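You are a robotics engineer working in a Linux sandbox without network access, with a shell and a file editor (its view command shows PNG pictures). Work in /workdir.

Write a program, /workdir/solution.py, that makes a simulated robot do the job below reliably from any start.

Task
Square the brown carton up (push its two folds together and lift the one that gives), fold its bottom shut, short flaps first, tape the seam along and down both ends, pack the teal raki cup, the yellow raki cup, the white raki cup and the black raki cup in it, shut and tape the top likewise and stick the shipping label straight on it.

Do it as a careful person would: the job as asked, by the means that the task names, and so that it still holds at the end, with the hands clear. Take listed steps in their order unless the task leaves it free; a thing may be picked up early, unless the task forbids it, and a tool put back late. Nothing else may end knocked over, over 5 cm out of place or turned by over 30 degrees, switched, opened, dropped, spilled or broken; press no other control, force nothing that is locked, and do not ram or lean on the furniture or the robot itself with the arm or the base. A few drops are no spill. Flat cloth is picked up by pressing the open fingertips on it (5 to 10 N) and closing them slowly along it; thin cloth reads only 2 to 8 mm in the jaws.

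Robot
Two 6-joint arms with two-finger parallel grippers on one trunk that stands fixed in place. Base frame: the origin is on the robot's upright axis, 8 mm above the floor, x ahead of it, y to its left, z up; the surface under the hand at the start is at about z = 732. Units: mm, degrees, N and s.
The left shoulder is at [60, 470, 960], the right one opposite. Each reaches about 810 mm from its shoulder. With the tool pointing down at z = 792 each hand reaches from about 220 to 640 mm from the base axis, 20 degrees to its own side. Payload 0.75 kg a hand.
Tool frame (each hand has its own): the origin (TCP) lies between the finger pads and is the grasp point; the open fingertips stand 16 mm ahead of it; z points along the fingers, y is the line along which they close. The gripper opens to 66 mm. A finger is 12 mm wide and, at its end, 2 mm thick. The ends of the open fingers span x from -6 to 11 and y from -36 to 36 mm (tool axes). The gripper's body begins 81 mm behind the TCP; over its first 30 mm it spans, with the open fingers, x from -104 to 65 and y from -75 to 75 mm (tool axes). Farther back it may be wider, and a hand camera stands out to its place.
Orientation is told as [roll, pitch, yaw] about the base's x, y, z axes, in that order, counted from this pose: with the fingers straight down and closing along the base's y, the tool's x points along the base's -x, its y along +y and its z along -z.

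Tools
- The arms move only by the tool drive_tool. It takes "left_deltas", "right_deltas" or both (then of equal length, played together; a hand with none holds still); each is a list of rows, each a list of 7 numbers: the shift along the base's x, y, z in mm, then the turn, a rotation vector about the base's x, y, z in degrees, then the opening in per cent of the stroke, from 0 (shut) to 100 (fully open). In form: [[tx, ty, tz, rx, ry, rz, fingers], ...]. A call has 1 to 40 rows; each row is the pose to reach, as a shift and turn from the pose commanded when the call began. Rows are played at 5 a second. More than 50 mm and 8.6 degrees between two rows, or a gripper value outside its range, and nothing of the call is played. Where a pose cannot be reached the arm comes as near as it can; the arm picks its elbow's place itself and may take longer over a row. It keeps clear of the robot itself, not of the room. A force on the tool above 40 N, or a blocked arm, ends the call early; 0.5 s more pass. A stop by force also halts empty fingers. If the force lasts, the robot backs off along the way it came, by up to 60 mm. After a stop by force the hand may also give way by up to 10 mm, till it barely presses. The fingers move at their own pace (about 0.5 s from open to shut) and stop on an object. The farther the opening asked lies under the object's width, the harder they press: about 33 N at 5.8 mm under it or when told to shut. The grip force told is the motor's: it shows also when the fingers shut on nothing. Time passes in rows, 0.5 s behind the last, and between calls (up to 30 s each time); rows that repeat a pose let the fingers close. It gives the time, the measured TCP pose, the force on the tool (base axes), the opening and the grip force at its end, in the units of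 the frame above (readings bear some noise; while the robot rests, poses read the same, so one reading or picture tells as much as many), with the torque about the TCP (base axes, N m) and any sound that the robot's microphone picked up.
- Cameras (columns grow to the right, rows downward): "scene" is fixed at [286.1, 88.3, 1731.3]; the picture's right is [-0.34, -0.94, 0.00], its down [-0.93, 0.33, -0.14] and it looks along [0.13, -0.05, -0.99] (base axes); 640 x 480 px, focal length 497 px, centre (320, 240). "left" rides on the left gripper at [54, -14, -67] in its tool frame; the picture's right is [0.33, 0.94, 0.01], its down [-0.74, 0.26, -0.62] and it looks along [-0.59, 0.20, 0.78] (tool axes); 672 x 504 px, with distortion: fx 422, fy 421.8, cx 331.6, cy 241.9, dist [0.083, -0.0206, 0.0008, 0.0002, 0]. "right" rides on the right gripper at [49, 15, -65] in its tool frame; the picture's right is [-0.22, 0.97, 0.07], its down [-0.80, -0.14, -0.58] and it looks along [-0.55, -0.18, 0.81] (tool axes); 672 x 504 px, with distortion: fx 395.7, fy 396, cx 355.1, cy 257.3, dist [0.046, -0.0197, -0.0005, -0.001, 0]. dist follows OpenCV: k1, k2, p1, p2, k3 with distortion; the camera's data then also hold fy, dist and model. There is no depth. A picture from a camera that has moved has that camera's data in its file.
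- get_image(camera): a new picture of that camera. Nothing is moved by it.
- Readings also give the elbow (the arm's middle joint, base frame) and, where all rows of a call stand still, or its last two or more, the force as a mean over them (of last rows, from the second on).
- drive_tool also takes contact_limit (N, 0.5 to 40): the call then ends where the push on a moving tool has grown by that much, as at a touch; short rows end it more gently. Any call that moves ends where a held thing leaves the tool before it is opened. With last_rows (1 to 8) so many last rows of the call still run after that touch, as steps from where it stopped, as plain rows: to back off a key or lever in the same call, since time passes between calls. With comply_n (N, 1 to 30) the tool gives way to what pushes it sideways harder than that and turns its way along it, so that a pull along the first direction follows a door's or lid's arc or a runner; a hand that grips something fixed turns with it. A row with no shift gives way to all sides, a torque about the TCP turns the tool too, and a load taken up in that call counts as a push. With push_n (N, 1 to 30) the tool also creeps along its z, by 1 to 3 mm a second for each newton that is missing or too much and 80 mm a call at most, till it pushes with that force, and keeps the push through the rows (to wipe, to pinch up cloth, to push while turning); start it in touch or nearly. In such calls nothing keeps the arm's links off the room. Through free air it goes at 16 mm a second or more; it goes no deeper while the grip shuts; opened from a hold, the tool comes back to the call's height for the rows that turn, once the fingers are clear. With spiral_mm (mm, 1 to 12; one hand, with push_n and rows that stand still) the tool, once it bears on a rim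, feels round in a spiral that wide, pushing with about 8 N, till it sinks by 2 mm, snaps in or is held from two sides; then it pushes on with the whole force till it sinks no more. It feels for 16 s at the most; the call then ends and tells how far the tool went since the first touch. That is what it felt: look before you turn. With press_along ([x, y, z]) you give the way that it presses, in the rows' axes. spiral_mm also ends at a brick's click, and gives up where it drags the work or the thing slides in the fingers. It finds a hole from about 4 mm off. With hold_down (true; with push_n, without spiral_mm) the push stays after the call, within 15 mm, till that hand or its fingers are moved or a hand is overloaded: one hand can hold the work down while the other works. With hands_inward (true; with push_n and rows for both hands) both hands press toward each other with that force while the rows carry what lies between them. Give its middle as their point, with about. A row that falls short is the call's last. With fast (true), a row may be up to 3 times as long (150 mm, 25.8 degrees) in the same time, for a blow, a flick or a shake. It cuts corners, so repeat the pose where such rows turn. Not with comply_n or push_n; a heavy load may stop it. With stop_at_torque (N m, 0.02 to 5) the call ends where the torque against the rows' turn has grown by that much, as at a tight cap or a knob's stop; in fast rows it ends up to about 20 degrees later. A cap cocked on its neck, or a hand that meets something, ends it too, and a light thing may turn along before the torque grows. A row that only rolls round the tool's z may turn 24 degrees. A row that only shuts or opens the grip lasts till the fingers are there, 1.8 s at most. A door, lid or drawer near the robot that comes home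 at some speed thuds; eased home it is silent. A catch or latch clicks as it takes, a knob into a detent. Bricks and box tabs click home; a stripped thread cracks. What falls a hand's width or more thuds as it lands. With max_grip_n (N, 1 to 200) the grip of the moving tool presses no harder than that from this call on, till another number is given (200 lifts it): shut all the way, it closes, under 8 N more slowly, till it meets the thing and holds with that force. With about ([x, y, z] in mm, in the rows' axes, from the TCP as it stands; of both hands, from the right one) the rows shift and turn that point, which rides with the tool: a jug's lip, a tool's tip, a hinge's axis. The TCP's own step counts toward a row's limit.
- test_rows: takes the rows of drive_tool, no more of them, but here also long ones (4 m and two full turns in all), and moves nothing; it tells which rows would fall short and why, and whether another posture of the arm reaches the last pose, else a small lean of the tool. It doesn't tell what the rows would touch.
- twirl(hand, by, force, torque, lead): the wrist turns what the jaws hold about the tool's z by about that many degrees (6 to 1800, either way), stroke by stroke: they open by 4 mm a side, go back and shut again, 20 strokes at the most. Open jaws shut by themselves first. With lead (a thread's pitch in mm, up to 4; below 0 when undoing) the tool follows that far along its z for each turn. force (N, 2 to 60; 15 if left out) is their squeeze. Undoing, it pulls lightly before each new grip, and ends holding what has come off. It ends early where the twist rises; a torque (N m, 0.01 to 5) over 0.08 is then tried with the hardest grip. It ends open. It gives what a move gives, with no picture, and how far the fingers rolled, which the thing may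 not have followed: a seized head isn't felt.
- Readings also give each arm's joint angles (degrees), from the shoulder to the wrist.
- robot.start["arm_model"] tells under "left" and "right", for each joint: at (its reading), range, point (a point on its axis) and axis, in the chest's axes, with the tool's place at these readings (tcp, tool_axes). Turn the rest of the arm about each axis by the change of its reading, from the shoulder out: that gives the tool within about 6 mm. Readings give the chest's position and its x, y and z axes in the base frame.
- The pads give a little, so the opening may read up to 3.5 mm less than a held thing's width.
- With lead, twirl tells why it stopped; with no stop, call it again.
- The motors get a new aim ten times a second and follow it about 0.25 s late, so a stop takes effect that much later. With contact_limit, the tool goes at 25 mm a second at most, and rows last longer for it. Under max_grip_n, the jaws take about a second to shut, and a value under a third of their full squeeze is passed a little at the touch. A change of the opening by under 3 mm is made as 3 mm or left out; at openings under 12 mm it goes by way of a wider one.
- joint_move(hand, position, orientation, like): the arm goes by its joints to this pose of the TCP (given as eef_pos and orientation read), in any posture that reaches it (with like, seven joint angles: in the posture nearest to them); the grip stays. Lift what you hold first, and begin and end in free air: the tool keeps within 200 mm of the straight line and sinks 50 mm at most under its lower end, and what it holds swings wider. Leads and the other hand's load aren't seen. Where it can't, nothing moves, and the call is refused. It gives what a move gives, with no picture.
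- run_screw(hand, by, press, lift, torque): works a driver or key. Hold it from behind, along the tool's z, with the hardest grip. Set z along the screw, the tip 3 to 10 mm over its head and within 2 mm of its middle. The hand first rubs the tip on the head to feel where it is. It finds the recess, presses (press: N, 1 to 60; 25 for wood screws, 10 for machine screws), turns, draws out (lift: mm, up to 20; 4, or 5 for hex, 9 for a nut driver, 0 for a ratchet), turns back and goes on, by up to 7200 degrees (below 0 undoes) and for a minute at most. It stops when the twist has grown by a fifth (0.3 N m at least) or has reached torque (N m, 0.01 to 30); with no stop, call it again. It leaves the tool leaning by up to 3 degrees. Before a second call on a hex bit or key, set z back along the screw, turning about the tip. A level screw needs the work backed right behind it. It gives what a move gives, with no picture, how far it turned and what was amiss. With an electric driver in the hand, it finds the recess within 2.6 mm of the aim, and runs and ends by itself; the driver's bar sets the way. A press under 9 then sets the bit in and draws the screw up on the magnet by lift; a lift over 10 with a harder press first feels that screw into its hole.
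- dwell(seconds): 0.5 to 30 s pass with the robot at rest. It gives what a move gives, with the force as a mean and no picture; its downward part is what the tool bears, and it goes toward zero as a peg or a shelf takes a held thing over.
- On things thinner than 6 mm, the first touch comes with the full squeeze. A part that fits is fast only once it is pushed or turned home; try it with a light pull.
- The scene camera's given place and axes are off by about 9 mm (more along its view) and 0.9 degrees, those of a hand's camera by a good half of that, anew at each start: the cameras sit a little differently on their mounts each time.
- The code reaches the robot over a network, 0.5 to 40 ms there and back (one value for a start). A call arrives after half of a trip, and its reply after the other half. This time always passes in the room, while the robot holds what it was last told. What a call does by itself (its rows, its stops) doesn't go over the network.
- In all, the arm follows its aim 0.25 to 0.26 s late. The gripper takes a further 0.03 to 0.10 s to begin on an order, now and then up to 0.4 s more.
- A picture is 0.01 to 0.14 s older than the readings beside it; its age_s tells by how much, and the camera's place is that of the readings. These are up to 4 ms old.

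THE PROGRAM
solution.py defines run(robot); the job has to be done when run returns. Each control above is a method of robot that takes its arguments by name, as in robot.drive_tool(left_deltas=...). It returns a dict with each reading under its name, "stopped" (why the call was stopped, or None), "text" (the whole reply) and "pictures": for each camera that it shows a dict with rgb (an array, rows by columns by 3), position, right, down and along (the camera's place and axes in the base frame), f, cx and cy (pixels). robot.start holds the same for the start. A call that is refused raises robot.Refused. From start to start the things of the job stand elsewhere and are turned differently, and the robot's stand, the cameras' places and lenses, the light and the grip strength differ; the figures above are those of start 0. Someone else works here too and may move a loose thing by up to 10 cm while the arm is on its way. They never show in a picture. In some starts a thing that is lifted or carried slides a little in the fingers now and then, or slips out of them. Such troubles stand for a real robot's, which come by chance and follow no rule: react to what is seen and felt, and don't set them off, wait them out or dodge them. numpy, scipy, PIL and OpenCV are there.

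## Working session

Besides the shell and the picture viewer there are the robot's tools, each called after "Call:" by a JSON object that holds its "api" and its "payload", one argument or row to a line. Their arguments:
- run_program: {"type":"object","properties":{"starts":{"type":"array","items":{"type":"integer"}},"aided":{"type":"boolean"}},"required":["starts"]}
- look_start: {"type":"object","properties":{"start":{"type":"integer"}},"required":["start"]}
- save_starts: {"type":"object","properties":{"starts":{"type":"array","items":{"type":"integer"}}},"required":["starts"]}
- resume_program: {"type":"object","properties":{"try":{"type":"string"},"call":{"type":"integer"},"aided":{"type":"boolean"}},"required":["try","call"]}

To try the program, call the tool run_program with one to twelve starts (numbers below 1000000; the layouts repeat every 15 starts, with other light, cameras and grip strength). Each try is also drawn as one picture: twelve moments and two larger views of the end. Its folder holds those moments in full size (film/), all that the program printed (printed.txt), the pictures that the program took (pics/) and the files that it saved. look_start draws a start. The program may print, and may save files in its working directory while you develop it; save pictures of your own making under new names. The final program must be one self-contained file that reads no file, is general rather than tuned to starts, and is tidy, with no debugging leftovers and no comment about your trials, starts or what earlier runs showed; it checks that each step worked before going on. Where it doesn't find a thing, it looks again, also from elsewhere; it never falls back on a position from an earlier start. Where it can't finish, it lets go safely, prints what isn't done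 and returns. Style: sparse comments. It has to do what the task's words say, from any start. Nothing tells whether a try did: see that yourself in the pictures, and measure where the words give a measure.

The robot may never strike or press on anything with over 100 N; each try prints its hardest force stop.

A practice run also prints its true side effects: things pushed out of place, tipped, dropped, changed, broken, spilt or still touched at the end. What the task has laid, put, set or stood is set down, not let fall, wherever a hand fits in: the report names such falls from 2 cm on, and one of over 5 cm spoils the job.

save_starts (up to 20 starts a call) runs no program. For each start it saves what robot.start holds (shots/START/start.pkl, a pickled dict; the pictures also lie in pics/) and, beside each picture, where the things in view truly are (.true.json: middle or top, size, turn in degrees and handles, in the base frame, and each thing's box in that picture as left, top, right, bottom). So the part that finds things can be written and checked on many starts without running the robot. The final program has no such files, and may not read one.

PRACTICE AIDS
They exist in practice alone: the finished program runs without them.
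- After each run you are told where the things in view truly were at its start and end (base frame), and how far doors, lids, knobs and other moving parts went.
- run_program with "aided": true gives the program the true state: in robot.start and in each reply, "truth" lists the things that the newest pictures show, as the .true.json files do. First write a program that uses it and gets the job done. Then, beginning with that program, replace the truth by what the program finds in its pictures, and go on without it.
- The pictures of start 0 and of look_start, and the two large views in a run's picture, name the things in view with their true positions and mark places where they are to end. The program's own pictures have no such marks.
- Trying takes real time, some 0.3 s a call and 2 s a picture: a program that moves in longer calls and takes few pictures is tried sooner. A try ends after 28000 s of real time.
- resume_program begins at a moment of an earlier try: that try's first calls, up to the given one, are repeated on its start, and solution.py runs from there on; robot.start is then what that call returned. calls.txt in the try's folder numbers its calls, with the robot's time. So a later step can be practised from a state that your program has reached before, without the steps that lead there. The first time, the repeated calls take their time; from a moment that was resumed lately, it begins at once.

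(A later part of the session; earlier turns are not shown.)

```bash
cd /workdir && cat src/10_geometry.py src/20_arm.py src/25_motion.py
```

```text
import itertools
from collections import namedtuple

import cv2
import numpy as np
from scipy import ndimage
from scipy.optimize import least_squares
from scipy.signal import fftconvolve
from scipy.sparse.csgraph import dijkstra
from scipy.spatial.transform import Rotation

X, Y, Z = np.eye(3)


class Failed(Exception):
    """A step of the job could not be done."""


# ---------------------------------------------------------------- geometry

def sin(degrees):
    return np.sin(np.radians(degrees))


def cos(degrees):
    return np.cos(np.radians(degrees))


def atan2(y, x):
    return np.degrees(np.arctan2(y, x))


def wrap(degrees, period=360):
    return (degrees + period / 2) % period - period / 2


def norm(v):
    return np.linalg.norm(v, axis=-1)


def unit(v):
    v = np.asarray(v, float)
    return v / np.maximum(norm(v), 1e-9)[..., None]


def vec(*values):
    return np.stack(np.broadcast_arrays(*values), -1).astype(float)


def grid(*axes):
    return vec(*np.meshgrid(*axes, indexing="ij"))


def shift(*v):
    v = np.asarray(v[0], float) if len(v) == 1 else vec(*v)
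    T = np.tile(np.eye(4), v.shape[:-1] + (1, 1))
    T[..., :3, 3] = v
    return T


def turn(axis, degrees):
    """A turn about coordinate axis 0, 1 or 2."""
    i, j = (axis + 1) % 3, (axis + 2) % 3
    T = np.tile(np.eye(4), np.shape(degrees) + (1, 1))
    T[..., i, i] = T[..., j, j] = cos(degrees)
    T[..., j, i] = sin(degrees)
    T[..., i, j] = -T[..., j, i]
    return T


def place(x, y, z, yaw):
    return shift(x, y, z) @ turn(2, yaw)


def inv(T):
    return np.linalg.inv(T)


def origin(T):
    return T[..., :3, 3].copy()


def along(T, directions):
    return np.asarray(directions, float) @ np.swapaxes(T[..., :3, :3], -1, -2)


def at(T, points):
    return along(T, points) + (origin(T) if np.ndim(points) == 1 else origin(T)[..., None, :])


def heading(T):
    return atan2(T[..., 1, 0], T[..., 0, 0])


def frame(point, z, x):
    """The pose at point with that z axis and its x axis as near to x as can be."""
    z = unit(z)
    x = unit(x - z * np.dot(x, z))
    T = shift(point)
    T[:3, :3] = np.c_[x, np.cross(z, x), z]
    return T


def difference(A, B):
    """The shift and the turn, in base axes, that take pose A to pose B."""
    turned = Rotation.from_matrix(B[:3, :3] @ A[:3, :3].T).as_rotvec(degrees=True)
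    return np.r_[origin(B) - origin(A), turned]


def nudged(T, delta):
    out = shift(origin(T) + delta[..., :3])
    out[..., :3, :3] = Rotation.from_rotvec(delta[..., 3:], degrees=True).as_matrix() @ T[..., :3, :3]
    return out


def distance(A, B):
    d = difference(A, B)
    return max(norm(d[:3]), 4 * norm(d[3:]))


def between(A, B, count):
    return nudged(A, np.linspace(0, 1, count + 1)[1:, None] * difference(A, B))


def box(pose, low, high):
    """A box as the pose of its middle and its half sizes."""
    return pose @ shift(np.add(low, high) / 2), np.subtract(high, low) / 2


def gap_to(boxes, points):
    gaps = np.full(points.shape[:-1], np.inf)
    for pose, half in boxes:
        beyond = np.abs(at(inv(pose), points)) - half
        gaps = np.minimum(gaps, norm(np.maximum(beyond, 0)) + np.minimum(beyond.max(-1), 0))
    return gaps


def hidden(boxes, points, eye):
    """Which of the points the boxes hide from the eye."""
    out = np.zeros(points.shape[:-1], bool)
    for pose, half in boxes:
        local = at(inv(pose), points)
        ray = at(inv(pose), eye) - local + 1e-9
        a, b = (-half - local) / ray, (half - local) / ray
        out |= np.minimum(a, b).max(-1).clip(0) < np.maximum(a, b).min(-1).clip(None, 1)
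    return out
# -------------------------------------------------------------------- arms

UPPER_ARM = vec(59.55, 0, 300)
FOREARM = 300.0
HAND = 199.8
STROKE = 66.0
TIP = vec(1.5, 0, 16)
LIMITS = np.array([[-175, 175], [-104, 70], [14, 178], [-175, 175], [-105, 126], [-175, 175]])
# The soft joints: degrees lost to friction, then per N m: more friction, own weight, load.
LAG = vec(0.26, 0.2, 0.25, 0.16, 0.15, 0.33)
RUB = vec(0.1, 0.078, 0.058, 0.1, 0.1, 0.1)
SAG = vec(0, 0.158, 0.155, 0.62, 0.3, 1.0)
GIVE = vec(1.1, 0.2, 0.22, 0.8, 0.45, 1.5)
# Shapes as balls (x, y, z, radius).
FINGER_SHAPE = np.array([[1.5, 2, 10, 6], [1.5, 4, -2, 9], [1.5, 7, -16, 13], [-10, 12, -38, 16], [13, 12, -38, 16]])
HAND_SHAPE = np.array([[x, y, -78, 18] for x in (-13, 15) for y in (-60, -30, 0, 30, 60)] + [
    [-50, 0, -125, 25], [-94, 0, -115, 32], [0, -15, -115, 35], [0, 15, -115, 35], [0, 0, -160, 40], [0, 0, -200, 45]])
FOREARM_SHAPE = np.array([[0, 0, z, 42] for z in range(0, 300, 50)])

Leg = namedtuple("Leg", "arm poses opening pushes")


def pointing(point, head, pitch, roll=0):
    """The hand with its fingertips at point; without roll, they stand side by side."""
    return shift(point) @ turn(2, head) @ turn(1, 90 + pitch) @ turn(2, roll) @ shift(-TIP)


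def camera_place(picture):
    return frame(picture["position"], picture["along"], np.array(picture["right"]))


class Arm:
    """One arm's kinematics. Joint angles are the motors', poses are the true ones."""

    def __init__(self, name, start):
        self.name = name
        self.sign = -1 if name == "left" else 1
        self.shoulder = np.add(start["chest position"], start["arm_model"][name]["point"][1])
        self.offsets = np.zeros(6)
        self.base_error = np.zeros(3)
        self.camera_error = np.zeros(6)
        self.white = vec(200, 200, 200)
        self.load = None
        self.held_shape = np.zeros((0, 4))
        self.read(start)
        self.mount = inv(self.told) @ camera_place(start["pictures"][name])
        self.opening = self.width
        self.halt()

    def read(self, reply):
        name = self.name
        self.told = shift(reply[name + "_eef_pos"])
        turned = Rotation.from_euler("xyz", reply[name + "_orientation"], degrees=True)
        self.told[:3, :3] = turned.as_matrix() @ np.diag([-1, 1, -1])
        angles = np.delete(reply[name + "_joint angles"], 2)
        self.q = self.solve(self.told, np.sign(angles[4])) if abs(angles[4]) > 3 else angles
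        self.width = reply[name + "_width"]
        self.force = np.array(reply[name + "_ft_force"])

    def halt(self):
        """The arm is now told to stay about where it is."""
        self.goal, self.sense, self.push = self.q, np.zeros(6), np.zeros(6)
        self.aim = self.command(self.q, self.sense, self.push)
        self.anchored = False

    def links(self, q):
        upper = shift(self.shoulder) @ turn(2, self.sign * q[..., 0]) @ turn(1, q[..., 1])
        fore = upper @ shift(UPPER_ARM) @ turn(1, q[..., 2])
        wrist = fore @ shift(0, 0, FOREARM) @ turn(2, self.sign * q[..., 3])
        tool = wrist @ turn(1, q[..., 4]) @ turn(2, self.sign * q[..., 5]) @ shift(0, 0, HAND)
        return upper, fore, wrist, tool

    def solve(self, T, bent):
        """The ideal arm's joint angles for a pose, with the wrist bent one way (1) or the other (-1)."""
        w = at(T, [0, 0, -HAND]) - self.shoulder
        a, b = norm(UPPER_ARM), FOREARM
        d = np.clip(norm(w), 50, a + b - 1e-3)
        waist, lean = atan2(w[..., 1], w[..., 0]), atan2(norm(w[..., :2]), w[..., 2])
        upper = lean - np.degrees(np.arccos((a * a + d * d - b * b) / (2 * a * d))) - atan2(*UPPER_ARM[::2])
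        fore = lean + np.degrees(np.arccos((b * b + d * d - a * a) / (2 * b * d)))
        M = turn(1, -fore) @ turn(2, -waist) @ T
        roll, twist = atan2(bent * M[..., 1, 2], bent * M[..., 0, 2]), atan2(bent * M[..., 2, 1], -bent * M[..., 2, 0])
        bend = bent * atan2(norm(M[..., :2, 2]), M[..., 2, 2])
        return vec(self.sign * waist, upper, fore - upper, self.sign * roll, bend, self.sign * twist)

    def fk(self, q):
        return shift(self.base_error) @ self.links(q + self.offsets)[3]

    def camera(self, q, mount):
        return self.fk(q) @ nudged(mount, self.camera_error)

    def ik(self, T, bent=None):
        bent = bent or np.sign(self.goal[4] + self.offsets[4])
        return self.solve(shift(-self.base_error) @ T, bent) - self.offsets

    @staticmethod
    def margin(q):
        """Degrees left to the nearest joint stop, to the stretched elbow or to the straight wrist."""
        return np.minimum(np.minimum(q - LIMITS[:, 0], LIMITS[:, 1] - q).min(-1), np.abs(q[..., 4]) - 5)

    def shape(self, q, opening):
        """The middles and radii of balls that make up the forearm, the hand and what it holds."""
        _, fore, _, tool = self.links(q + self.offsets)
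        finger = FINGER_SHAPE + [0, opening / 2, 0, 0]
        hand = np.vstack([finger, finger * [1, -1, 1, 1], [54, 14 * self.sign, -75, 20], HAND_SHAPE, self.held_shape])
        middles = np.concatenate([at(tool, hand[:, :3]), at(fore, FOREARM_SHAPE[:, :3])], -2)
        return middles + self.base_error, np.r_[hand[:, 3], FOREARM_SHAPE[:, 3]]

    def command(self, q, sense, push):
        """The pose to ask for so that the joints come to q and the tool exerts push (N, N mm)."""
        upper, fore, wrist, tool = self.links(q)
        s = self.sign
        axes = np.array([s * Z, upper[:3, 1], upper[:3, 1], s * fore[:3, 2], wrist[:3, 1], s * tool[:3, 2]])
        pivots = np.array([origin(T) for T in (upper, upper, fore, wrist, wrist, wrist)])

        def torque(point, force, last=5):
            return (np.cross(point - pivots, force) * axes).sum(1) * (np.arange(6) <= last) / 1000

        weight = (torque(at(upper, [21, 0, 228]), -7.8 * Z, 1) + torque(at(fore, [0, 0, 187]), -7.2 * Z, 2)
                  + torque(at(tool, [-10, 0, -95]), -7.8 * Z))
        load = torque(origin(tool), push[:3]) + axes @ push[3:] / 1000
        if self.load:
            load += torque(at(tool, self.load[1]), self.load[0] * Z)
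        return self.links(q - SAG * weight + GIVE * load + (LAG + RUB * np.abs(load - weight)) * sense)[3]

    def to(self, poses, opening=None, push=(0, 0, 0)):
        """A leg for Motion.move: straight through the poses, with one push or one for each."""
        poses = np.reshape(poses, (-1, 4, 4))
        pushes = np.zeros((len(poses), 6))
        pushes[:, :np.shape(push)[-1]] = push
        return Leg(self, poses, self.opening if opening is None else opening, pushes)

    @property
    def pose(self):
        return self.fk(self.q)

    @property
    def target(self):
        return self.fk(self.goal)
# ------------------------------------------------------------------ motion

def shape_gap(a, b):
    return (norm(a[0][..., :, None, :] - b[0][..., None, :, :]) - a[1][:, None] - b[1]).min((-1, -2))


def route(start, end, detours, weights, clearance, wanted):
    """The shortest way by some of the detours that keeps the wanted clearance, but near its ends."""
    nodes = np.vstack([start, end, detours])
    first, last = clearance(nodes[:2]) - 2

    def free(q):
        near_ends = np.minimum(first + 0.1 * norm((q - start) * weights), last + 0.1 * norm((q - end) * weights))
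        return clearance(q) >= np.minimum(wanted, near_ends)

    nodes = nodes[free(nodes) | (np.arange(len(nodes)) < 2)]
    lengths = norm((nodes[:, None] - nodes) * weights) + 10
    checked = set()
    for _ in range(1500):
        before = dijkstra(lengths, indices=1, return_predecessors=True)[1]
        if before[0] < 0:
            break
        way = [0]
        while way[-1] != 1:
            way.append(before[way[-1]])
        for a, b in set(zip(way, way[1:])) - checked:
            if not free(np.linspace(nodes[a], nodes[b], int(lengths[a, b] / 12) + 3)[1:-1]).all():
                lengths[a, b] = lengths[b, a] = 0
                break
            checked.add((a, b))
        else:
            return nodes[way]
    return None


class Motion:
    """Moves the arms through a room that is known as named lists of boxes."""

    def __init__(self, robot):
        self.robot = robot
        self.left, self.right = self.arms = [Arm(name, robot.start) for name in ("left", "right")]
        self.room = {"trunk": [box(np.eye(4), [-400, -650, 600], [202, 650, 832])]}
        self.heard = ""
        self.random = np.random.default_rng(0)

    def take(self, reply):
        self.heard += " ".join(line for line in reply["text"].split("\n") if line.startswith("heard"))
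        for arm in self.arms:
            arm.read(reply)
        return reply

    def other(self, arm):
        return self.right if arm is self.left else self.left

    def obstacles(self, ignore=()):
        return [b for name, boxes in self.room.items() if name not in ignore for b in boxes]

    def clearance(self, arm, q, opening, ignore=()):
        shape, other = arm.shape(q, opening), self.other(arm)
        gap = (gap_to(self.obstacles(ignore), shape[0]) - shape[1]).min(-1)
        return gap if "arm" in ignore else np.minimum(gap, shape_gap(shape, other.shape(other.goal, other.opening)))

    def rate(self, arm, poses, opening, ignore=()):
        """How easily the hand passes through the poses (below 0: not), and its joint angles at the first."""
        dense = np.concatenate([poses[:1]] + [between(A, B, int(distance(A, B) / 15) + 1)
                                              for A, B in zip(poses, poses[1:])])
        rated = []
        for bent in (1, -1):
            q = arm.ik(dense, bent)
            ease = min(arm.margin(q).min(), 45 - np.abs(np.diff(q, axis=0)).max(initial=0), 15)
            rated.append((ease - 0.01 * np.abs(q[0] - arm.goal).max(), ease, q))
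        _, ease, q = max(rated, key=lambda r: r[0])
        return min(ease, self.clearance(arm, q, opening, ignore).min()), q[0]

    def choose(self, arm, options, opening, ignore=()):
        """Of {key: poses}, the key of the easiest; earlier ones and near ones go first."""
        rated = []
        for rank, (key, poses) in enumerate(options.items()):
            ease, q = self.rate(arm, poses, opening, ignore)
            if ease > 0:
                rated.append((ease - 3 * rank / len(options) - 0.01 * np.abs(q - arm.goal).max(), key))
        if not rated:
            raise Failed(f"the {arm.name} hand has no room to work")
        return max(rated, key=lambda r: r[0])[1]

    def play(self, paths, **options):
        """Plays rows of (joint angles, opening, push) on one arm or on both."""
        self.heard = ""
        state = {arm: (arm.aim, arm.goal, arm.sense, arm.opening, arm.push) for arm in paths}
        rows = []
        for k in range(max(len(path) for path in paths.values())):
            before, state = state, {}
            for arm, path in paths.items():
                q, opening, push = path[min(k, len(path) - 1)]
                sense = np.clip(before[arm][2] + (q - before[arm][1]) / 0.08, -1, 1)
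                state[arm] = (arm.command(q, sense, push), q, sense, opening, push)
            parts = int(max(distance(before[arm][0], state[arm][0]) for arm in paths) / 33) + 1
            aims = {arm: between(before[arm][0], state[arm][0], parts) for arm in paths}
            rows += [{arm: (aims[arm][i],) + state[arm][1:] for arm in paths} for i in range(parts)]
        for first in range(0, len(rows), 40):
            batch = rows[first:first + 40]
            deltas = {arm.name + "_deltas": [
                np.r_[difference(arm.aim, row[arm][0]), np.clip(row[arm][3] / STROKE * 100, 0, 100)].tolist()
                for row in batch] for arm in paths}
            reply = self.take(self.robot.drive_tool(**deltas, **options))
            for arm in paths:
                arm.aim, arm.goal, arm.sense, arm.opening, arm.push = batch[-1][arm]
            short = [arm for arm in paths if arm.name + " hand out of reach" in reply["text"]]
            for arm in short:
                arm.anchored = False
            if reply["stopped"] or any(distance(arm.pose, arm.target) > 20 for arm in short):
                for arm in paths:
                    arm.halt()
                raise Failed(reply["stopped"] or "a hand fell short")

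    def move(self, *legs, step=25, **options):
        """Moves the hands along their legs together, by up to step mm a row."""
        paths = {leg.arm: [] for leg in legs}
        here = {leg.arm: leg.arm.target for leg in legs}
        for k in range(len(legs[0].poses)):
            count = int(max(distance(here[leg.arm], leg.poses[k]) for leg in legs) / step) + 1
            for arm, poses, opening, pushes in legs:
                angles = arm.ik(between(here[arm], poses[k], count))
                if arm.margin(angles).min() < min(-2, arm.margin(arm.goal) - 1):
                    raise Failed(f"the {arm.name} hand cannot reach {origin(poses[k]).round()}")
                paths[arm] += [(q, opening, pushes[k]) for q in angles]
                here[arm] = poses[k]
        self.play(paths, **options)

    def grip(self, arms, opening, **options):
        self.play({arm: [(arm.goal, opening, arm.push)] * 3 for arm in arms}, **options)

    def way(self, arm, end, opening, ignore):
        """Joint angles that lead clear of everything from where the arm is to end."""
        detours = [arm.ik(shift(0, 0, up) @ arm.fk(q) @ shift(0, 0, -back), np.sign(q[4]))
                   for q in (arm.goal, end) for up in (0, 40, 100, 180) for back in (0, 40, 100)]
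        mixed = arm.goal + (end - arm.goal) * self.random.uniform(0, 1, (150, 6))
        mixed += self.random.normal([-5, -15, -5, 0, 0, 0], [15, 15, 15, 15, 20, 15], mixed.shape)
        detours = np.vstack([detours, mixed])
        for wanted in (30, 15, 5):
            found = route(arm.goal, end, detours[arm.margin(detours) > 2], vec(9, 9, 7, 3, 4, 2),
                          lambda q: self.clearance(arm, q, max(opening, arm.width), ignore), wanted)
            if found is not None:
                return found
        raise Failed(f"the {arm.name} hand finds no free way")

    def go(self, arm, end, opening=None, ignore=(), step=7):
        """Takes the arm to these joint angles by a free way."""
        opening = arm.opening if opening is None else opening
        nodes = self.way(arm, end, opening, ignore)
        angles = []
        for a, b in zip(nodes, nodes[1:]):
            share = np.linspace(0, 1, int(np.abs(b - a).max() / step) + 2)[1:]
            q = a + share[:, None] * (b - a)
            if a[4] * b[4] < 0:
                # A straight wrist cannot tell roll from twist, so both rest while it passes through.
                q = np.linspace(a, b, 2 * len(q) + 1)[1:]
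                moving = np.cumsum(np.r_[np.abs(q[:-1, 4]) > 10, True])
                q[:, 3::2] = a[3::2] + np.outer(moving / moving[-1], (b - a)[3::2])
                q = q[np.abs(q[:, 4]) > 2]
            angles += list(q)
        self.play({arm: [(q, opening, np.zeros(6)) for q in angles]})
        if not arm.anchored or np.abs(arm.q - end).max() > 8:
            self.anchor(arm)

    def reach(self, arm, poses, opening=None, ignore=(), step=7):
        """Goes to the first of the poses in a posture from which it can follow the others."""
        opening = arm.opening if opening is None else opening
        q = self.rate(arm, np.reshape(poses, (-1, 4, 4)), opening)[1]
        if arm.margin(q) < -2:
            raise Failed(f"the {arm.name} hand cannot reach its work")
        self.go(arm, q, opening, ignore, step)

    def anchor(self, arm):
        """Rows count from the commanded pose, so make that a known one."""
        aim = arm.command(arm.goal, arm.sense, arm.push)
        angles = Rotation.from_matrix(aim[:3, :3] @ np.diag([-1, 1, -1])).as_euler("xyz", degrees=True)
        try:
            self.take(self.robot.joint_move(hand=arm.name, position=origin(aim).tolist(),
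                                            orientation=angles.tolist(), like=np.insert(arm.goal, 2, 0).tolist()))
            arm.aim, arm.anchored = aim, True
        except self.robot.Refused:
            arm.aim = arm.command(arm.q, arm.sense, arm.push)
        if np.abs(arm.q - arm.goal).max() > 20:
            arm.halt()
            raise Failed(f"the {arm.name} arm did not get to its place")

    def face(self, arm, target, offset, opening=STROKE):
        """Turns the hand's camera on the target from about that offset."""
        stray = np.vstack([np.zeros(3), self.random.normal(0, 25, (20, 3)), self.random.normal(0, 70, (60, 3))])
        cameras = np.array([frame(target + eye, -eye, vec(0.3, 0.2, 1)) for eye in offset + stray])
        poses = cameras[:, None] @ turn(2, np.arange(0, 360, 20)) @ turn(0, -10) @ inv(arm.mount)
        q = np.array([arm.ik(poses, bent) for bent in (1, -1)])
        cost = (norm((q - arm.goal) * [1, 1, 1, 0.5, 0.5, 0.4]) * 0.3 + norm(stray)[:, None])[arm.margin(q) > 6]
        q = q[arm.margin(q) > 6]
        free = self.clearance(arm, q, opening) > 20
        if not free.any():
            raise Failed(f"the {arm.name} hand cannot look at {np.round(target)}")
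        self.go(arm, q[free][cost[free].argmin()], opening)

    def settle(self, arm):
        for _ in range(4):
            before = arm.told
            self.take(self.robot.dwell(seconds=0.5))
            if distance(before, arm.told) < 0.6:
                return

    def picture(self, arm):
        self.settle(arm)
        return View(self.robot.get_image(camera=arm.name)["pictures"][arm.name], arm, self.other(arm))

    def look(self, arm, target, offset, opening=STROKE):
        self.face(arm, target, offset, opening)
        return self.picture(arm)
```

```bash
cd /workdir && cat src/30_camera.py src/35_calibration.py src/40_carton.py src/45_vision.py
```

```text
# ----------------------------------------------------------------- cameras

FINGER = np.linspace([[-6, -1, 17.5], [9, -1, 17.5], [9, 3.5, 17.5], [-6, 3.5, 17.5]],
                     [[-33, -1, -55], [36, -1, -55], [36, 33, -55], [-33, 33, -55]], 8).reshape(-1, 3)


class View:
    """A hand camera's picture with its lens and its pose (x right, y down, z along)."""

    def __init__(self, picture, arm, other):
        self.rgb = picture["rgb"]
        self.focal = vec(picture["f"], picture.get("fy", picture["f"]))
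        self.centre = vec(picture["cx"], picture["cy"])
        self.lens = np.array(picture.get("dist", np.zeros(5)), float)
        self.arm, self.q, self.width = arm, arm.q, arm.width
        self.mount = inv(arm.links(arm.q)[3]) @ camera_place(picture)
        self.other_shape = other.shape(other.q, other.width)
        self.develop()

    def develop(self):
        """Works out the pose, the colours relative to white and where the robot is not in the way."""
        self.pose = self.arm.camera(self.q, self.mount)
        self.tones = np.float32(self.rgb / self.arm.white)
        self.clear = np.ones(self.rgb.shape[:2], np.uint8)
        for side in (1, -1):
            finger = at(self.arm.fk(self.q), (FINGER + Y * self.width / 2) * [1, side, 1])
            cv2.fillConvexPoly(self.clear, cv2.convexHull(np.int32(self.project(finger))), 0)
        for middle, radius in zip(*self.other_shape):
            local = at(inv(self.pose), middle)
            if local[2] > 1.5 * radius:
                rim = at(frame(local, local, X), ring(0, 0, 0, 1.2 * radius))
                cv2.fillConvexPoly(self.clear, cv2.convexHull(np.int32(self.pixels(rim))), 0)

    def pixels(self, local):
        depth = np.maximum(local[..., 2], 1e-3)
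        x, y = np.clip(local[..., 0] / depth, -9, 9), np.clip(local[..., 1] / depth, -9, 9)
        k1, k2, p1, p2, _ = self.lens
        r2 = np.minimum(x * x + y * y, 2)
        k = 1 + k1 * r2 + k2 * r2 * r2
        bent = np.stack([x * k + 2 * p1 * x * y + p2 * (r2 + 2 * x * x),
                         y * k + 2 * p2 * x * y + p1 * (r2 + 2 * y * y)], -1)
        return bent * self.focal + self.centre

    def project(self, points):
        return self.pixels(at(inv(self.pose), points))

    def bearings(self, pixels):
        K = np.array([[self.focal[0], 0, self.centre[0]], [0, self.focal[1], self.centre[1]], [0, 0, 1]])
        flat = cv2.undistortPoints(np.array(pixels, float).reshape(-1, 1, 2), K, self.lens).reshape(-1, 2)
        return unit(np.c_[flat, np.ones(len(flat))])

    def sample(self, points, image):
        """An image's values at a grid of points in the room."""
        where = self.project(points).astype(np.float32)
        return cv2.remap(image, where[..., 0], where[..., 1], cv2.INTER_LINEAR)
# ------------------------------------------------------------- calibration

REST = vec(-10, -35, 125, 0, 70, 0)
# Postures with widely differing joint angles from which the hand cameras see the table and the leaflet.
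SURVEY = {
    "left": [[-17, 26, 120, 93, 88, -29], [36, 26, 94, 128, -28, -90], [35, 36, 55, -18, 79, -70],
             [-37, -45, 162, -74, -56, -123], [29, 28, 63, -161, -41, -73], [23, -3, 143, -62, -31, 101],
             [48, 0, 132, -78, 28, 24], [41, 56, 26, -30, 80, 78], [71, 33, 95, -58, 98, 21]],
    "right": [[35, 10, 132, 118, 55, -70], [68, 55, 44, 150, -31, -90], [60, 45, 55, 134, -60, 101],
              [54, 44, 56, 102, -36, 91], [43, 42, 47, 39, 41, 105], [51, 49, 50, -17, 32, 75],
              [76, 36, 84, -69, 74, 28], [41, 23, 124, -14, -61, 140], [13, 20, 68, -119, -79, -131]]}
# Usual errors of an arm's joints, base and camera.
ARM_DOUBT = vec(1, 0.6, 0.6, 3, 1.5, 2.5, 5, 3, 1.5, 5, 3, 5, 0.4, 0.4, 0.4)


def features(view):
    grey = cv2.cvtColor(view.rgb, cv2.COLOR_RGB2GRAY)
    finder = cv2.SIFT_create(1200, 4, 0.025, 10, 1.4, enable_precise_upscale=True)
    dark = ndimage.binary_dilation(ndimage.binary_opening(grey < 80, iterations=4), iterations=4)
    points, looks = finder.detectAndCompute(grey, np.uint8(~dark))
    small = [i for i, p in enumerate(points) if p.size < 12]
    if len(small) < 10:
        return None
    return view.bearings([points[i].pt for i in small]), np.sqrt(looks[small] / looks[small].sum(1, keepdims=True))


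def ray_miss(a, b, baseline):
    """The angle by which two rays fail to meet, in about pixels."""
    normal_a, normal_b = np.cross(baseline, a), np.cross(baseline, b)
    return 400 * (normal_a * b).sum(-1) / np.hypot(norm(normal_a), norm(normal_b))


def match(views):
    """Rays that show the same spot: two arrays of view numbers, two of directions in their cameras."""
    found = [features(view) for view in views]
    pairs = []
    for i, j in itertools.combinations([k for k, f in enumerate(found) if f], 2):
        (rays_a, looks_a), (rays_b, looks_b) = found[i], found[j]
        unlike = 1 - looks_a @ looks_b.T
        partner, nearest = unlike.argmin(1), np.partition(unlike, 1, axis=1)
        keep = (nearest[:, 0] < 0.7 * nearest[:, 1]) & (unlike.argmin(0)[partner] == np.arange(len(partner)))
        a, b = rays_a[keep], rays_b[partner[keep]]
        A, B = views[i].pose, views[j].pose
        keep = np.abs(ray_miss(along(A, a), along(B, b), origin(B) - origin(A))) < 60
        if keep.sum() >= 12:
            a, b = a[keep], b[keep]
            agree = cv2.findEssentialMat(a[:, :2] / a[:, 2:], b[:, :2] / b[:, 2:], np.eye(3), cv2.RANSAC, 0.99, 0.003)[1]
            if agree is not None and agree.sum() >= 12:
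                agree = agree.ravel() > 0
                pairs.append((np.full(agree.sum(), i), np.full(agree.sum(), j), a[agree], b[agree]))
    if len(pairs) < 30:
        raise Failed("the cameras show too little to find the arms' errors")
    return [np.concatenate(part) for part in zip(*pairs)]


def calibrate(arms, views):
    """Sets the arms' errors so that all views agree, and each camera's white. Returns the spots seen."""
    i, j, a, b = match(views)
    angles, mounts = np.array([view.q for view in views]), np.array([view.mount for view in views])

    def rays(scaled):
        cameras = np.zeros_like(mounts)
        for arm, errors in zip(arms, scaled.reshape(2, -1) * ARM_DOUBT):
            arm.offsets, arm.base_error, arm.camera_error = np.split(errors, [6, 9])
            own = [view.arm is arm for view in views]
            cameras[own] = arm.camera(angles[own], mounts[own])
        return along(cameras[i], a[:, None])[:, 0], along(cameras[j], b[:, None])[:, 0], origin(cameras)

    def misses(scaled):
        ra, rb, eyes = rays(scaled)
        return ray_miss(ra, rb, eyes[j] - eyes[i])

    scaled = np.zeros(2 * len(ARM_DOUBT))
    for spread in (20, 5, 1.5, 0.5):
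        scaled = least_squares(lambda s: np.r_[np.arcsinh(misses(s) / spread).clip(-3, 3) * 0.4, s], scaled,
                               loss="soft_l1", max_nfev=12).x
    met = np.abs(misses(scaled)) < 0.7
    if met.mean() < 0.5:
        raise Failed("the cameras' views do not agree")
    for arm in arms:
        colours = np.vstack([view.rgb[::8, ::8].reshape(-1, 3) for view in views if view.arm is arm])
        arm.white = np.median(colours[colours.min(1) >= np.percentile(colours.min(1), 55)], 0)
    for view in views:
        view.develop()
    ra, rb, eyes = rays(scaled)
    normal = np.cross(ra, rb)
    depth = (np.cross(eyes[j] - eyes[i], rb) * normal).sum(1) / (normal ** 2).sum(1)
    return (eyes[i] + ra * depth[:, None])[met & (norm(normal) > 0.25) & (depth > 0)]
# ------------------------------------------------------------------ carton

LENGTH, WIDTH, CARD, FLAP = 190.0, 140.0, 3.5, 70.8
HALF_HEIGHT = 47.5
FRONT, RIGHT, BACK, LEFT = SIDES = range(4)
CREASES = (45.7, 41.7, 45.7, 41.7)


class Carton:
    """Its frame lies in the middle: x toward the right wall, y toward the back wall, z toward the mouth.

    The mouth is the end that is worked on. The folds are its four flaps' angles; the other end is open or sealed.
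    """

    def __init__(self, pose, shear, folds=(0, 0, 0, 0), sealed=False):
        self.pose, self.shear, self.folds, self.sealed = pose, shear, np.array(folds, float), sealed

    @staticmethod
    def lying(base, shear):
        """The carton with the middle of its front wall on base and the mouth toward that frame's -y."""
        return Carton(base @ shift(WIDTH / 2 * cos(shear), 0, CARD + WIDTH / 2 * sin(shear)) @ turn(0, 90), shear)

    def but(self, **changes):
        return Carton(**{**vars(self), **changes})

    def wall(self, side):
        """The frame in the middle of a wall's card: z outward, y toward the mouth."""
        if side % 2:
            middle = place(LENGTH / 2, 0, 0, self.shear)
        else:
            middle = shift(-WIDTH / 2 * vec(cos(self.shear), sin(self.shear), 0))
        return self.pose @ turn(2, side // 2 * 180) @ middle @ turn(0, 90) @ shift(0, 0, CARD / 2)

    def flap(self, side, fold=None, end=1):
        """The frame in the middle of a flap's crease: z outward, y toward its free edge."""
        fold = self.folds[..., side] if fold is None else fold
        return self.wall(side) @ turn(2, 90 - 90 * end) @ shift(0, CREASES[side], 0) @ turn(0, -fold)

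    def panels(self):
        boxes = []
        for side in SIDES:
            half = vec((WIDTH if side % 2 else LENGTH) / 2, CREASES[side], CARD / 2)
            boxes.append((self.wall(side), half))
            for hinge in (self.flap(side), self.flap(side, 90 * self.sealed, -1)):
                boxes.append((hinge @ shift(0, FLAP / 2, 0), vec(half[0] - 2.9, FLAP / 2, CARD / 2)))
        return boxes
# ------------------------------------------------------------------ vision

CORNERS = grid([-1, 1], [-1, 1], [-1, 1]).reshape(-1, 3)


def corners(boxes):
    return [at(pose, CORNERS * half) for pose, half in boxes]


def ring(x, y, z, radius):
    angles = np.arange(0, 361, 10)
    return vec(x + radius * cos(angles), y + radius * sin(angles), z)


def stroke(*points):
    return np.vstack([np.linspace(a, b, int(norm(np.subtract(b, a)) / 4) + 2) for a, b in zip(points, points[1:])])


def rectangle(x0, y0, x1, y1, z):
    return stroke((x0, y0, z), (x1, y0, z), (x1, y1, z), (x0, y1, z), (x0, y0, z))


def edges(outline):
    """The middles and directions of the short pieces that make up a list of lines."""
    a, b = np.vstack([line[:-1] for line in outline]), np.vstack([line[1:] for line in outline])
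    long = norm(b - a) > 0.1
    return (a + b)[long] / 2, unit(b - a)[long]


def climb(score, start, spread, rounds=16, count=50):
    """The values near start that score best; score rates many rows of values at once."""
    random = np.random.default_rng(0)
    best, scatter = np.zeros(len(start)), np.eye(len(start))
    for _ in range(rounds):
        tries = random.multivariate_normal(best, scatter, count)
        good = tries[np.argsort(score(start + tries * spread))[-count // 5:]]
        scatter = 0.5 * scatter + 0.5 * (good - best).T @ (good - best) / len(good)
        best = good.mean(0)
    return start + best * spread


def edge_map(views, points):
    """Edges that the views agree on in a level grid of points, as complex numbers of twice their angle."""
    total, count = 0, 0.7
    for view in views:
        seen = ndimage.binary_erosion(view.sample(points, view.clear) > 0, iterations=2)
        picture = view.sample(points, cv2.GaussianBlur(np.sqrt(view.tones), (0, 0), 1))
        slope = (cv2.Sobel(picture, -1, 0, 1) + 1j * cv2.Sobel(picture, -1, 1, 0)) ** 2
        slope = slope.mean(-1)
        total, count = total + seen * slope / (np.abs(slope) + 0.04), count + seen
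    return total / count


def search(views, outline, points, yaws):
    """How well the outline fits at each of a level grid of points, and at which of the yaws."""
    found = edge_map(views, points)
    cell = points[1, 0, 0] - points[0, 0, 0]
    middles, directions = edges(outline)
    reach = int(norm(middles[:, :2]).max() / cell) + 3
    fits = []
    for yaw in yaws:
        where, d = np.round(at(turn(2, yaw), middles) / cell).astype(int) + reach, along(turn(2, yaw), directions)
        stamp = np.zeros((2 * reach + 1,) * 2, complex)
        np.add.at(stamp, (where[:, 0], where[:, 1]), (d[:, 1] + 1j * d[:, 0]) ** 2 / len(d))
        fits.append(ndimage.gaussian_filter(fftconvolve(found, stamp[::-1, ::-1], "same").real, 0.6))
    return np.max(fits, 0), np.asarray(yaws)[np.argmax(fits, 0)]


def best_place(views, outline, points, yaws):
    fit, yaw = search(views, outline, points, yaws)
    k = np.unravel_index(fit.argmax(), fit.shape)
    return place(*points[k], yaw[k]), fit[k]


def contrast(views, outline, poses):
    """How sharply the pictures change across a level outline at each of the poses."""
    middles, directions = edges(outline)
    sides = [at(poses, middles + side * np.cross(directions, Z)) for side in (-0.8, 0.8)]
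    total = 0
    for view in views:
        inner, outer = [np.sqrt(view.sample(side, view.tones)) for side in sides]
        total += (np.tanh(3 * norm(inner - outer)) * view.sample(sides[0], view.clear)).mean(-1)
    return total / len(views)


def cover(views, weights, solids):
    """The sum of each view's weights under the outline of convex solids, for many tries of them at once."""
    total = np.zeros(len(solids[0]))
    for view, weight in zip(views, weights):
        scale = len(weight) / len(view.rgb)
        drawn = [np.int32(((view.project(solid) + 0.5) * scale - 0.5) * 16) for solid in solids]
        for k in range(len(total)):
            mask = np.zeros(weight.shape, np.uint8)
            for solid in drawn:
                cv2.fillConvexPoly(mask, cv2.convexHull(solid[k]), 1, shift=4)
            total[k] += cv2.mean(weight, mask)[0] * cv2.countNonZero(mask) / scale ** 2
    return total
```

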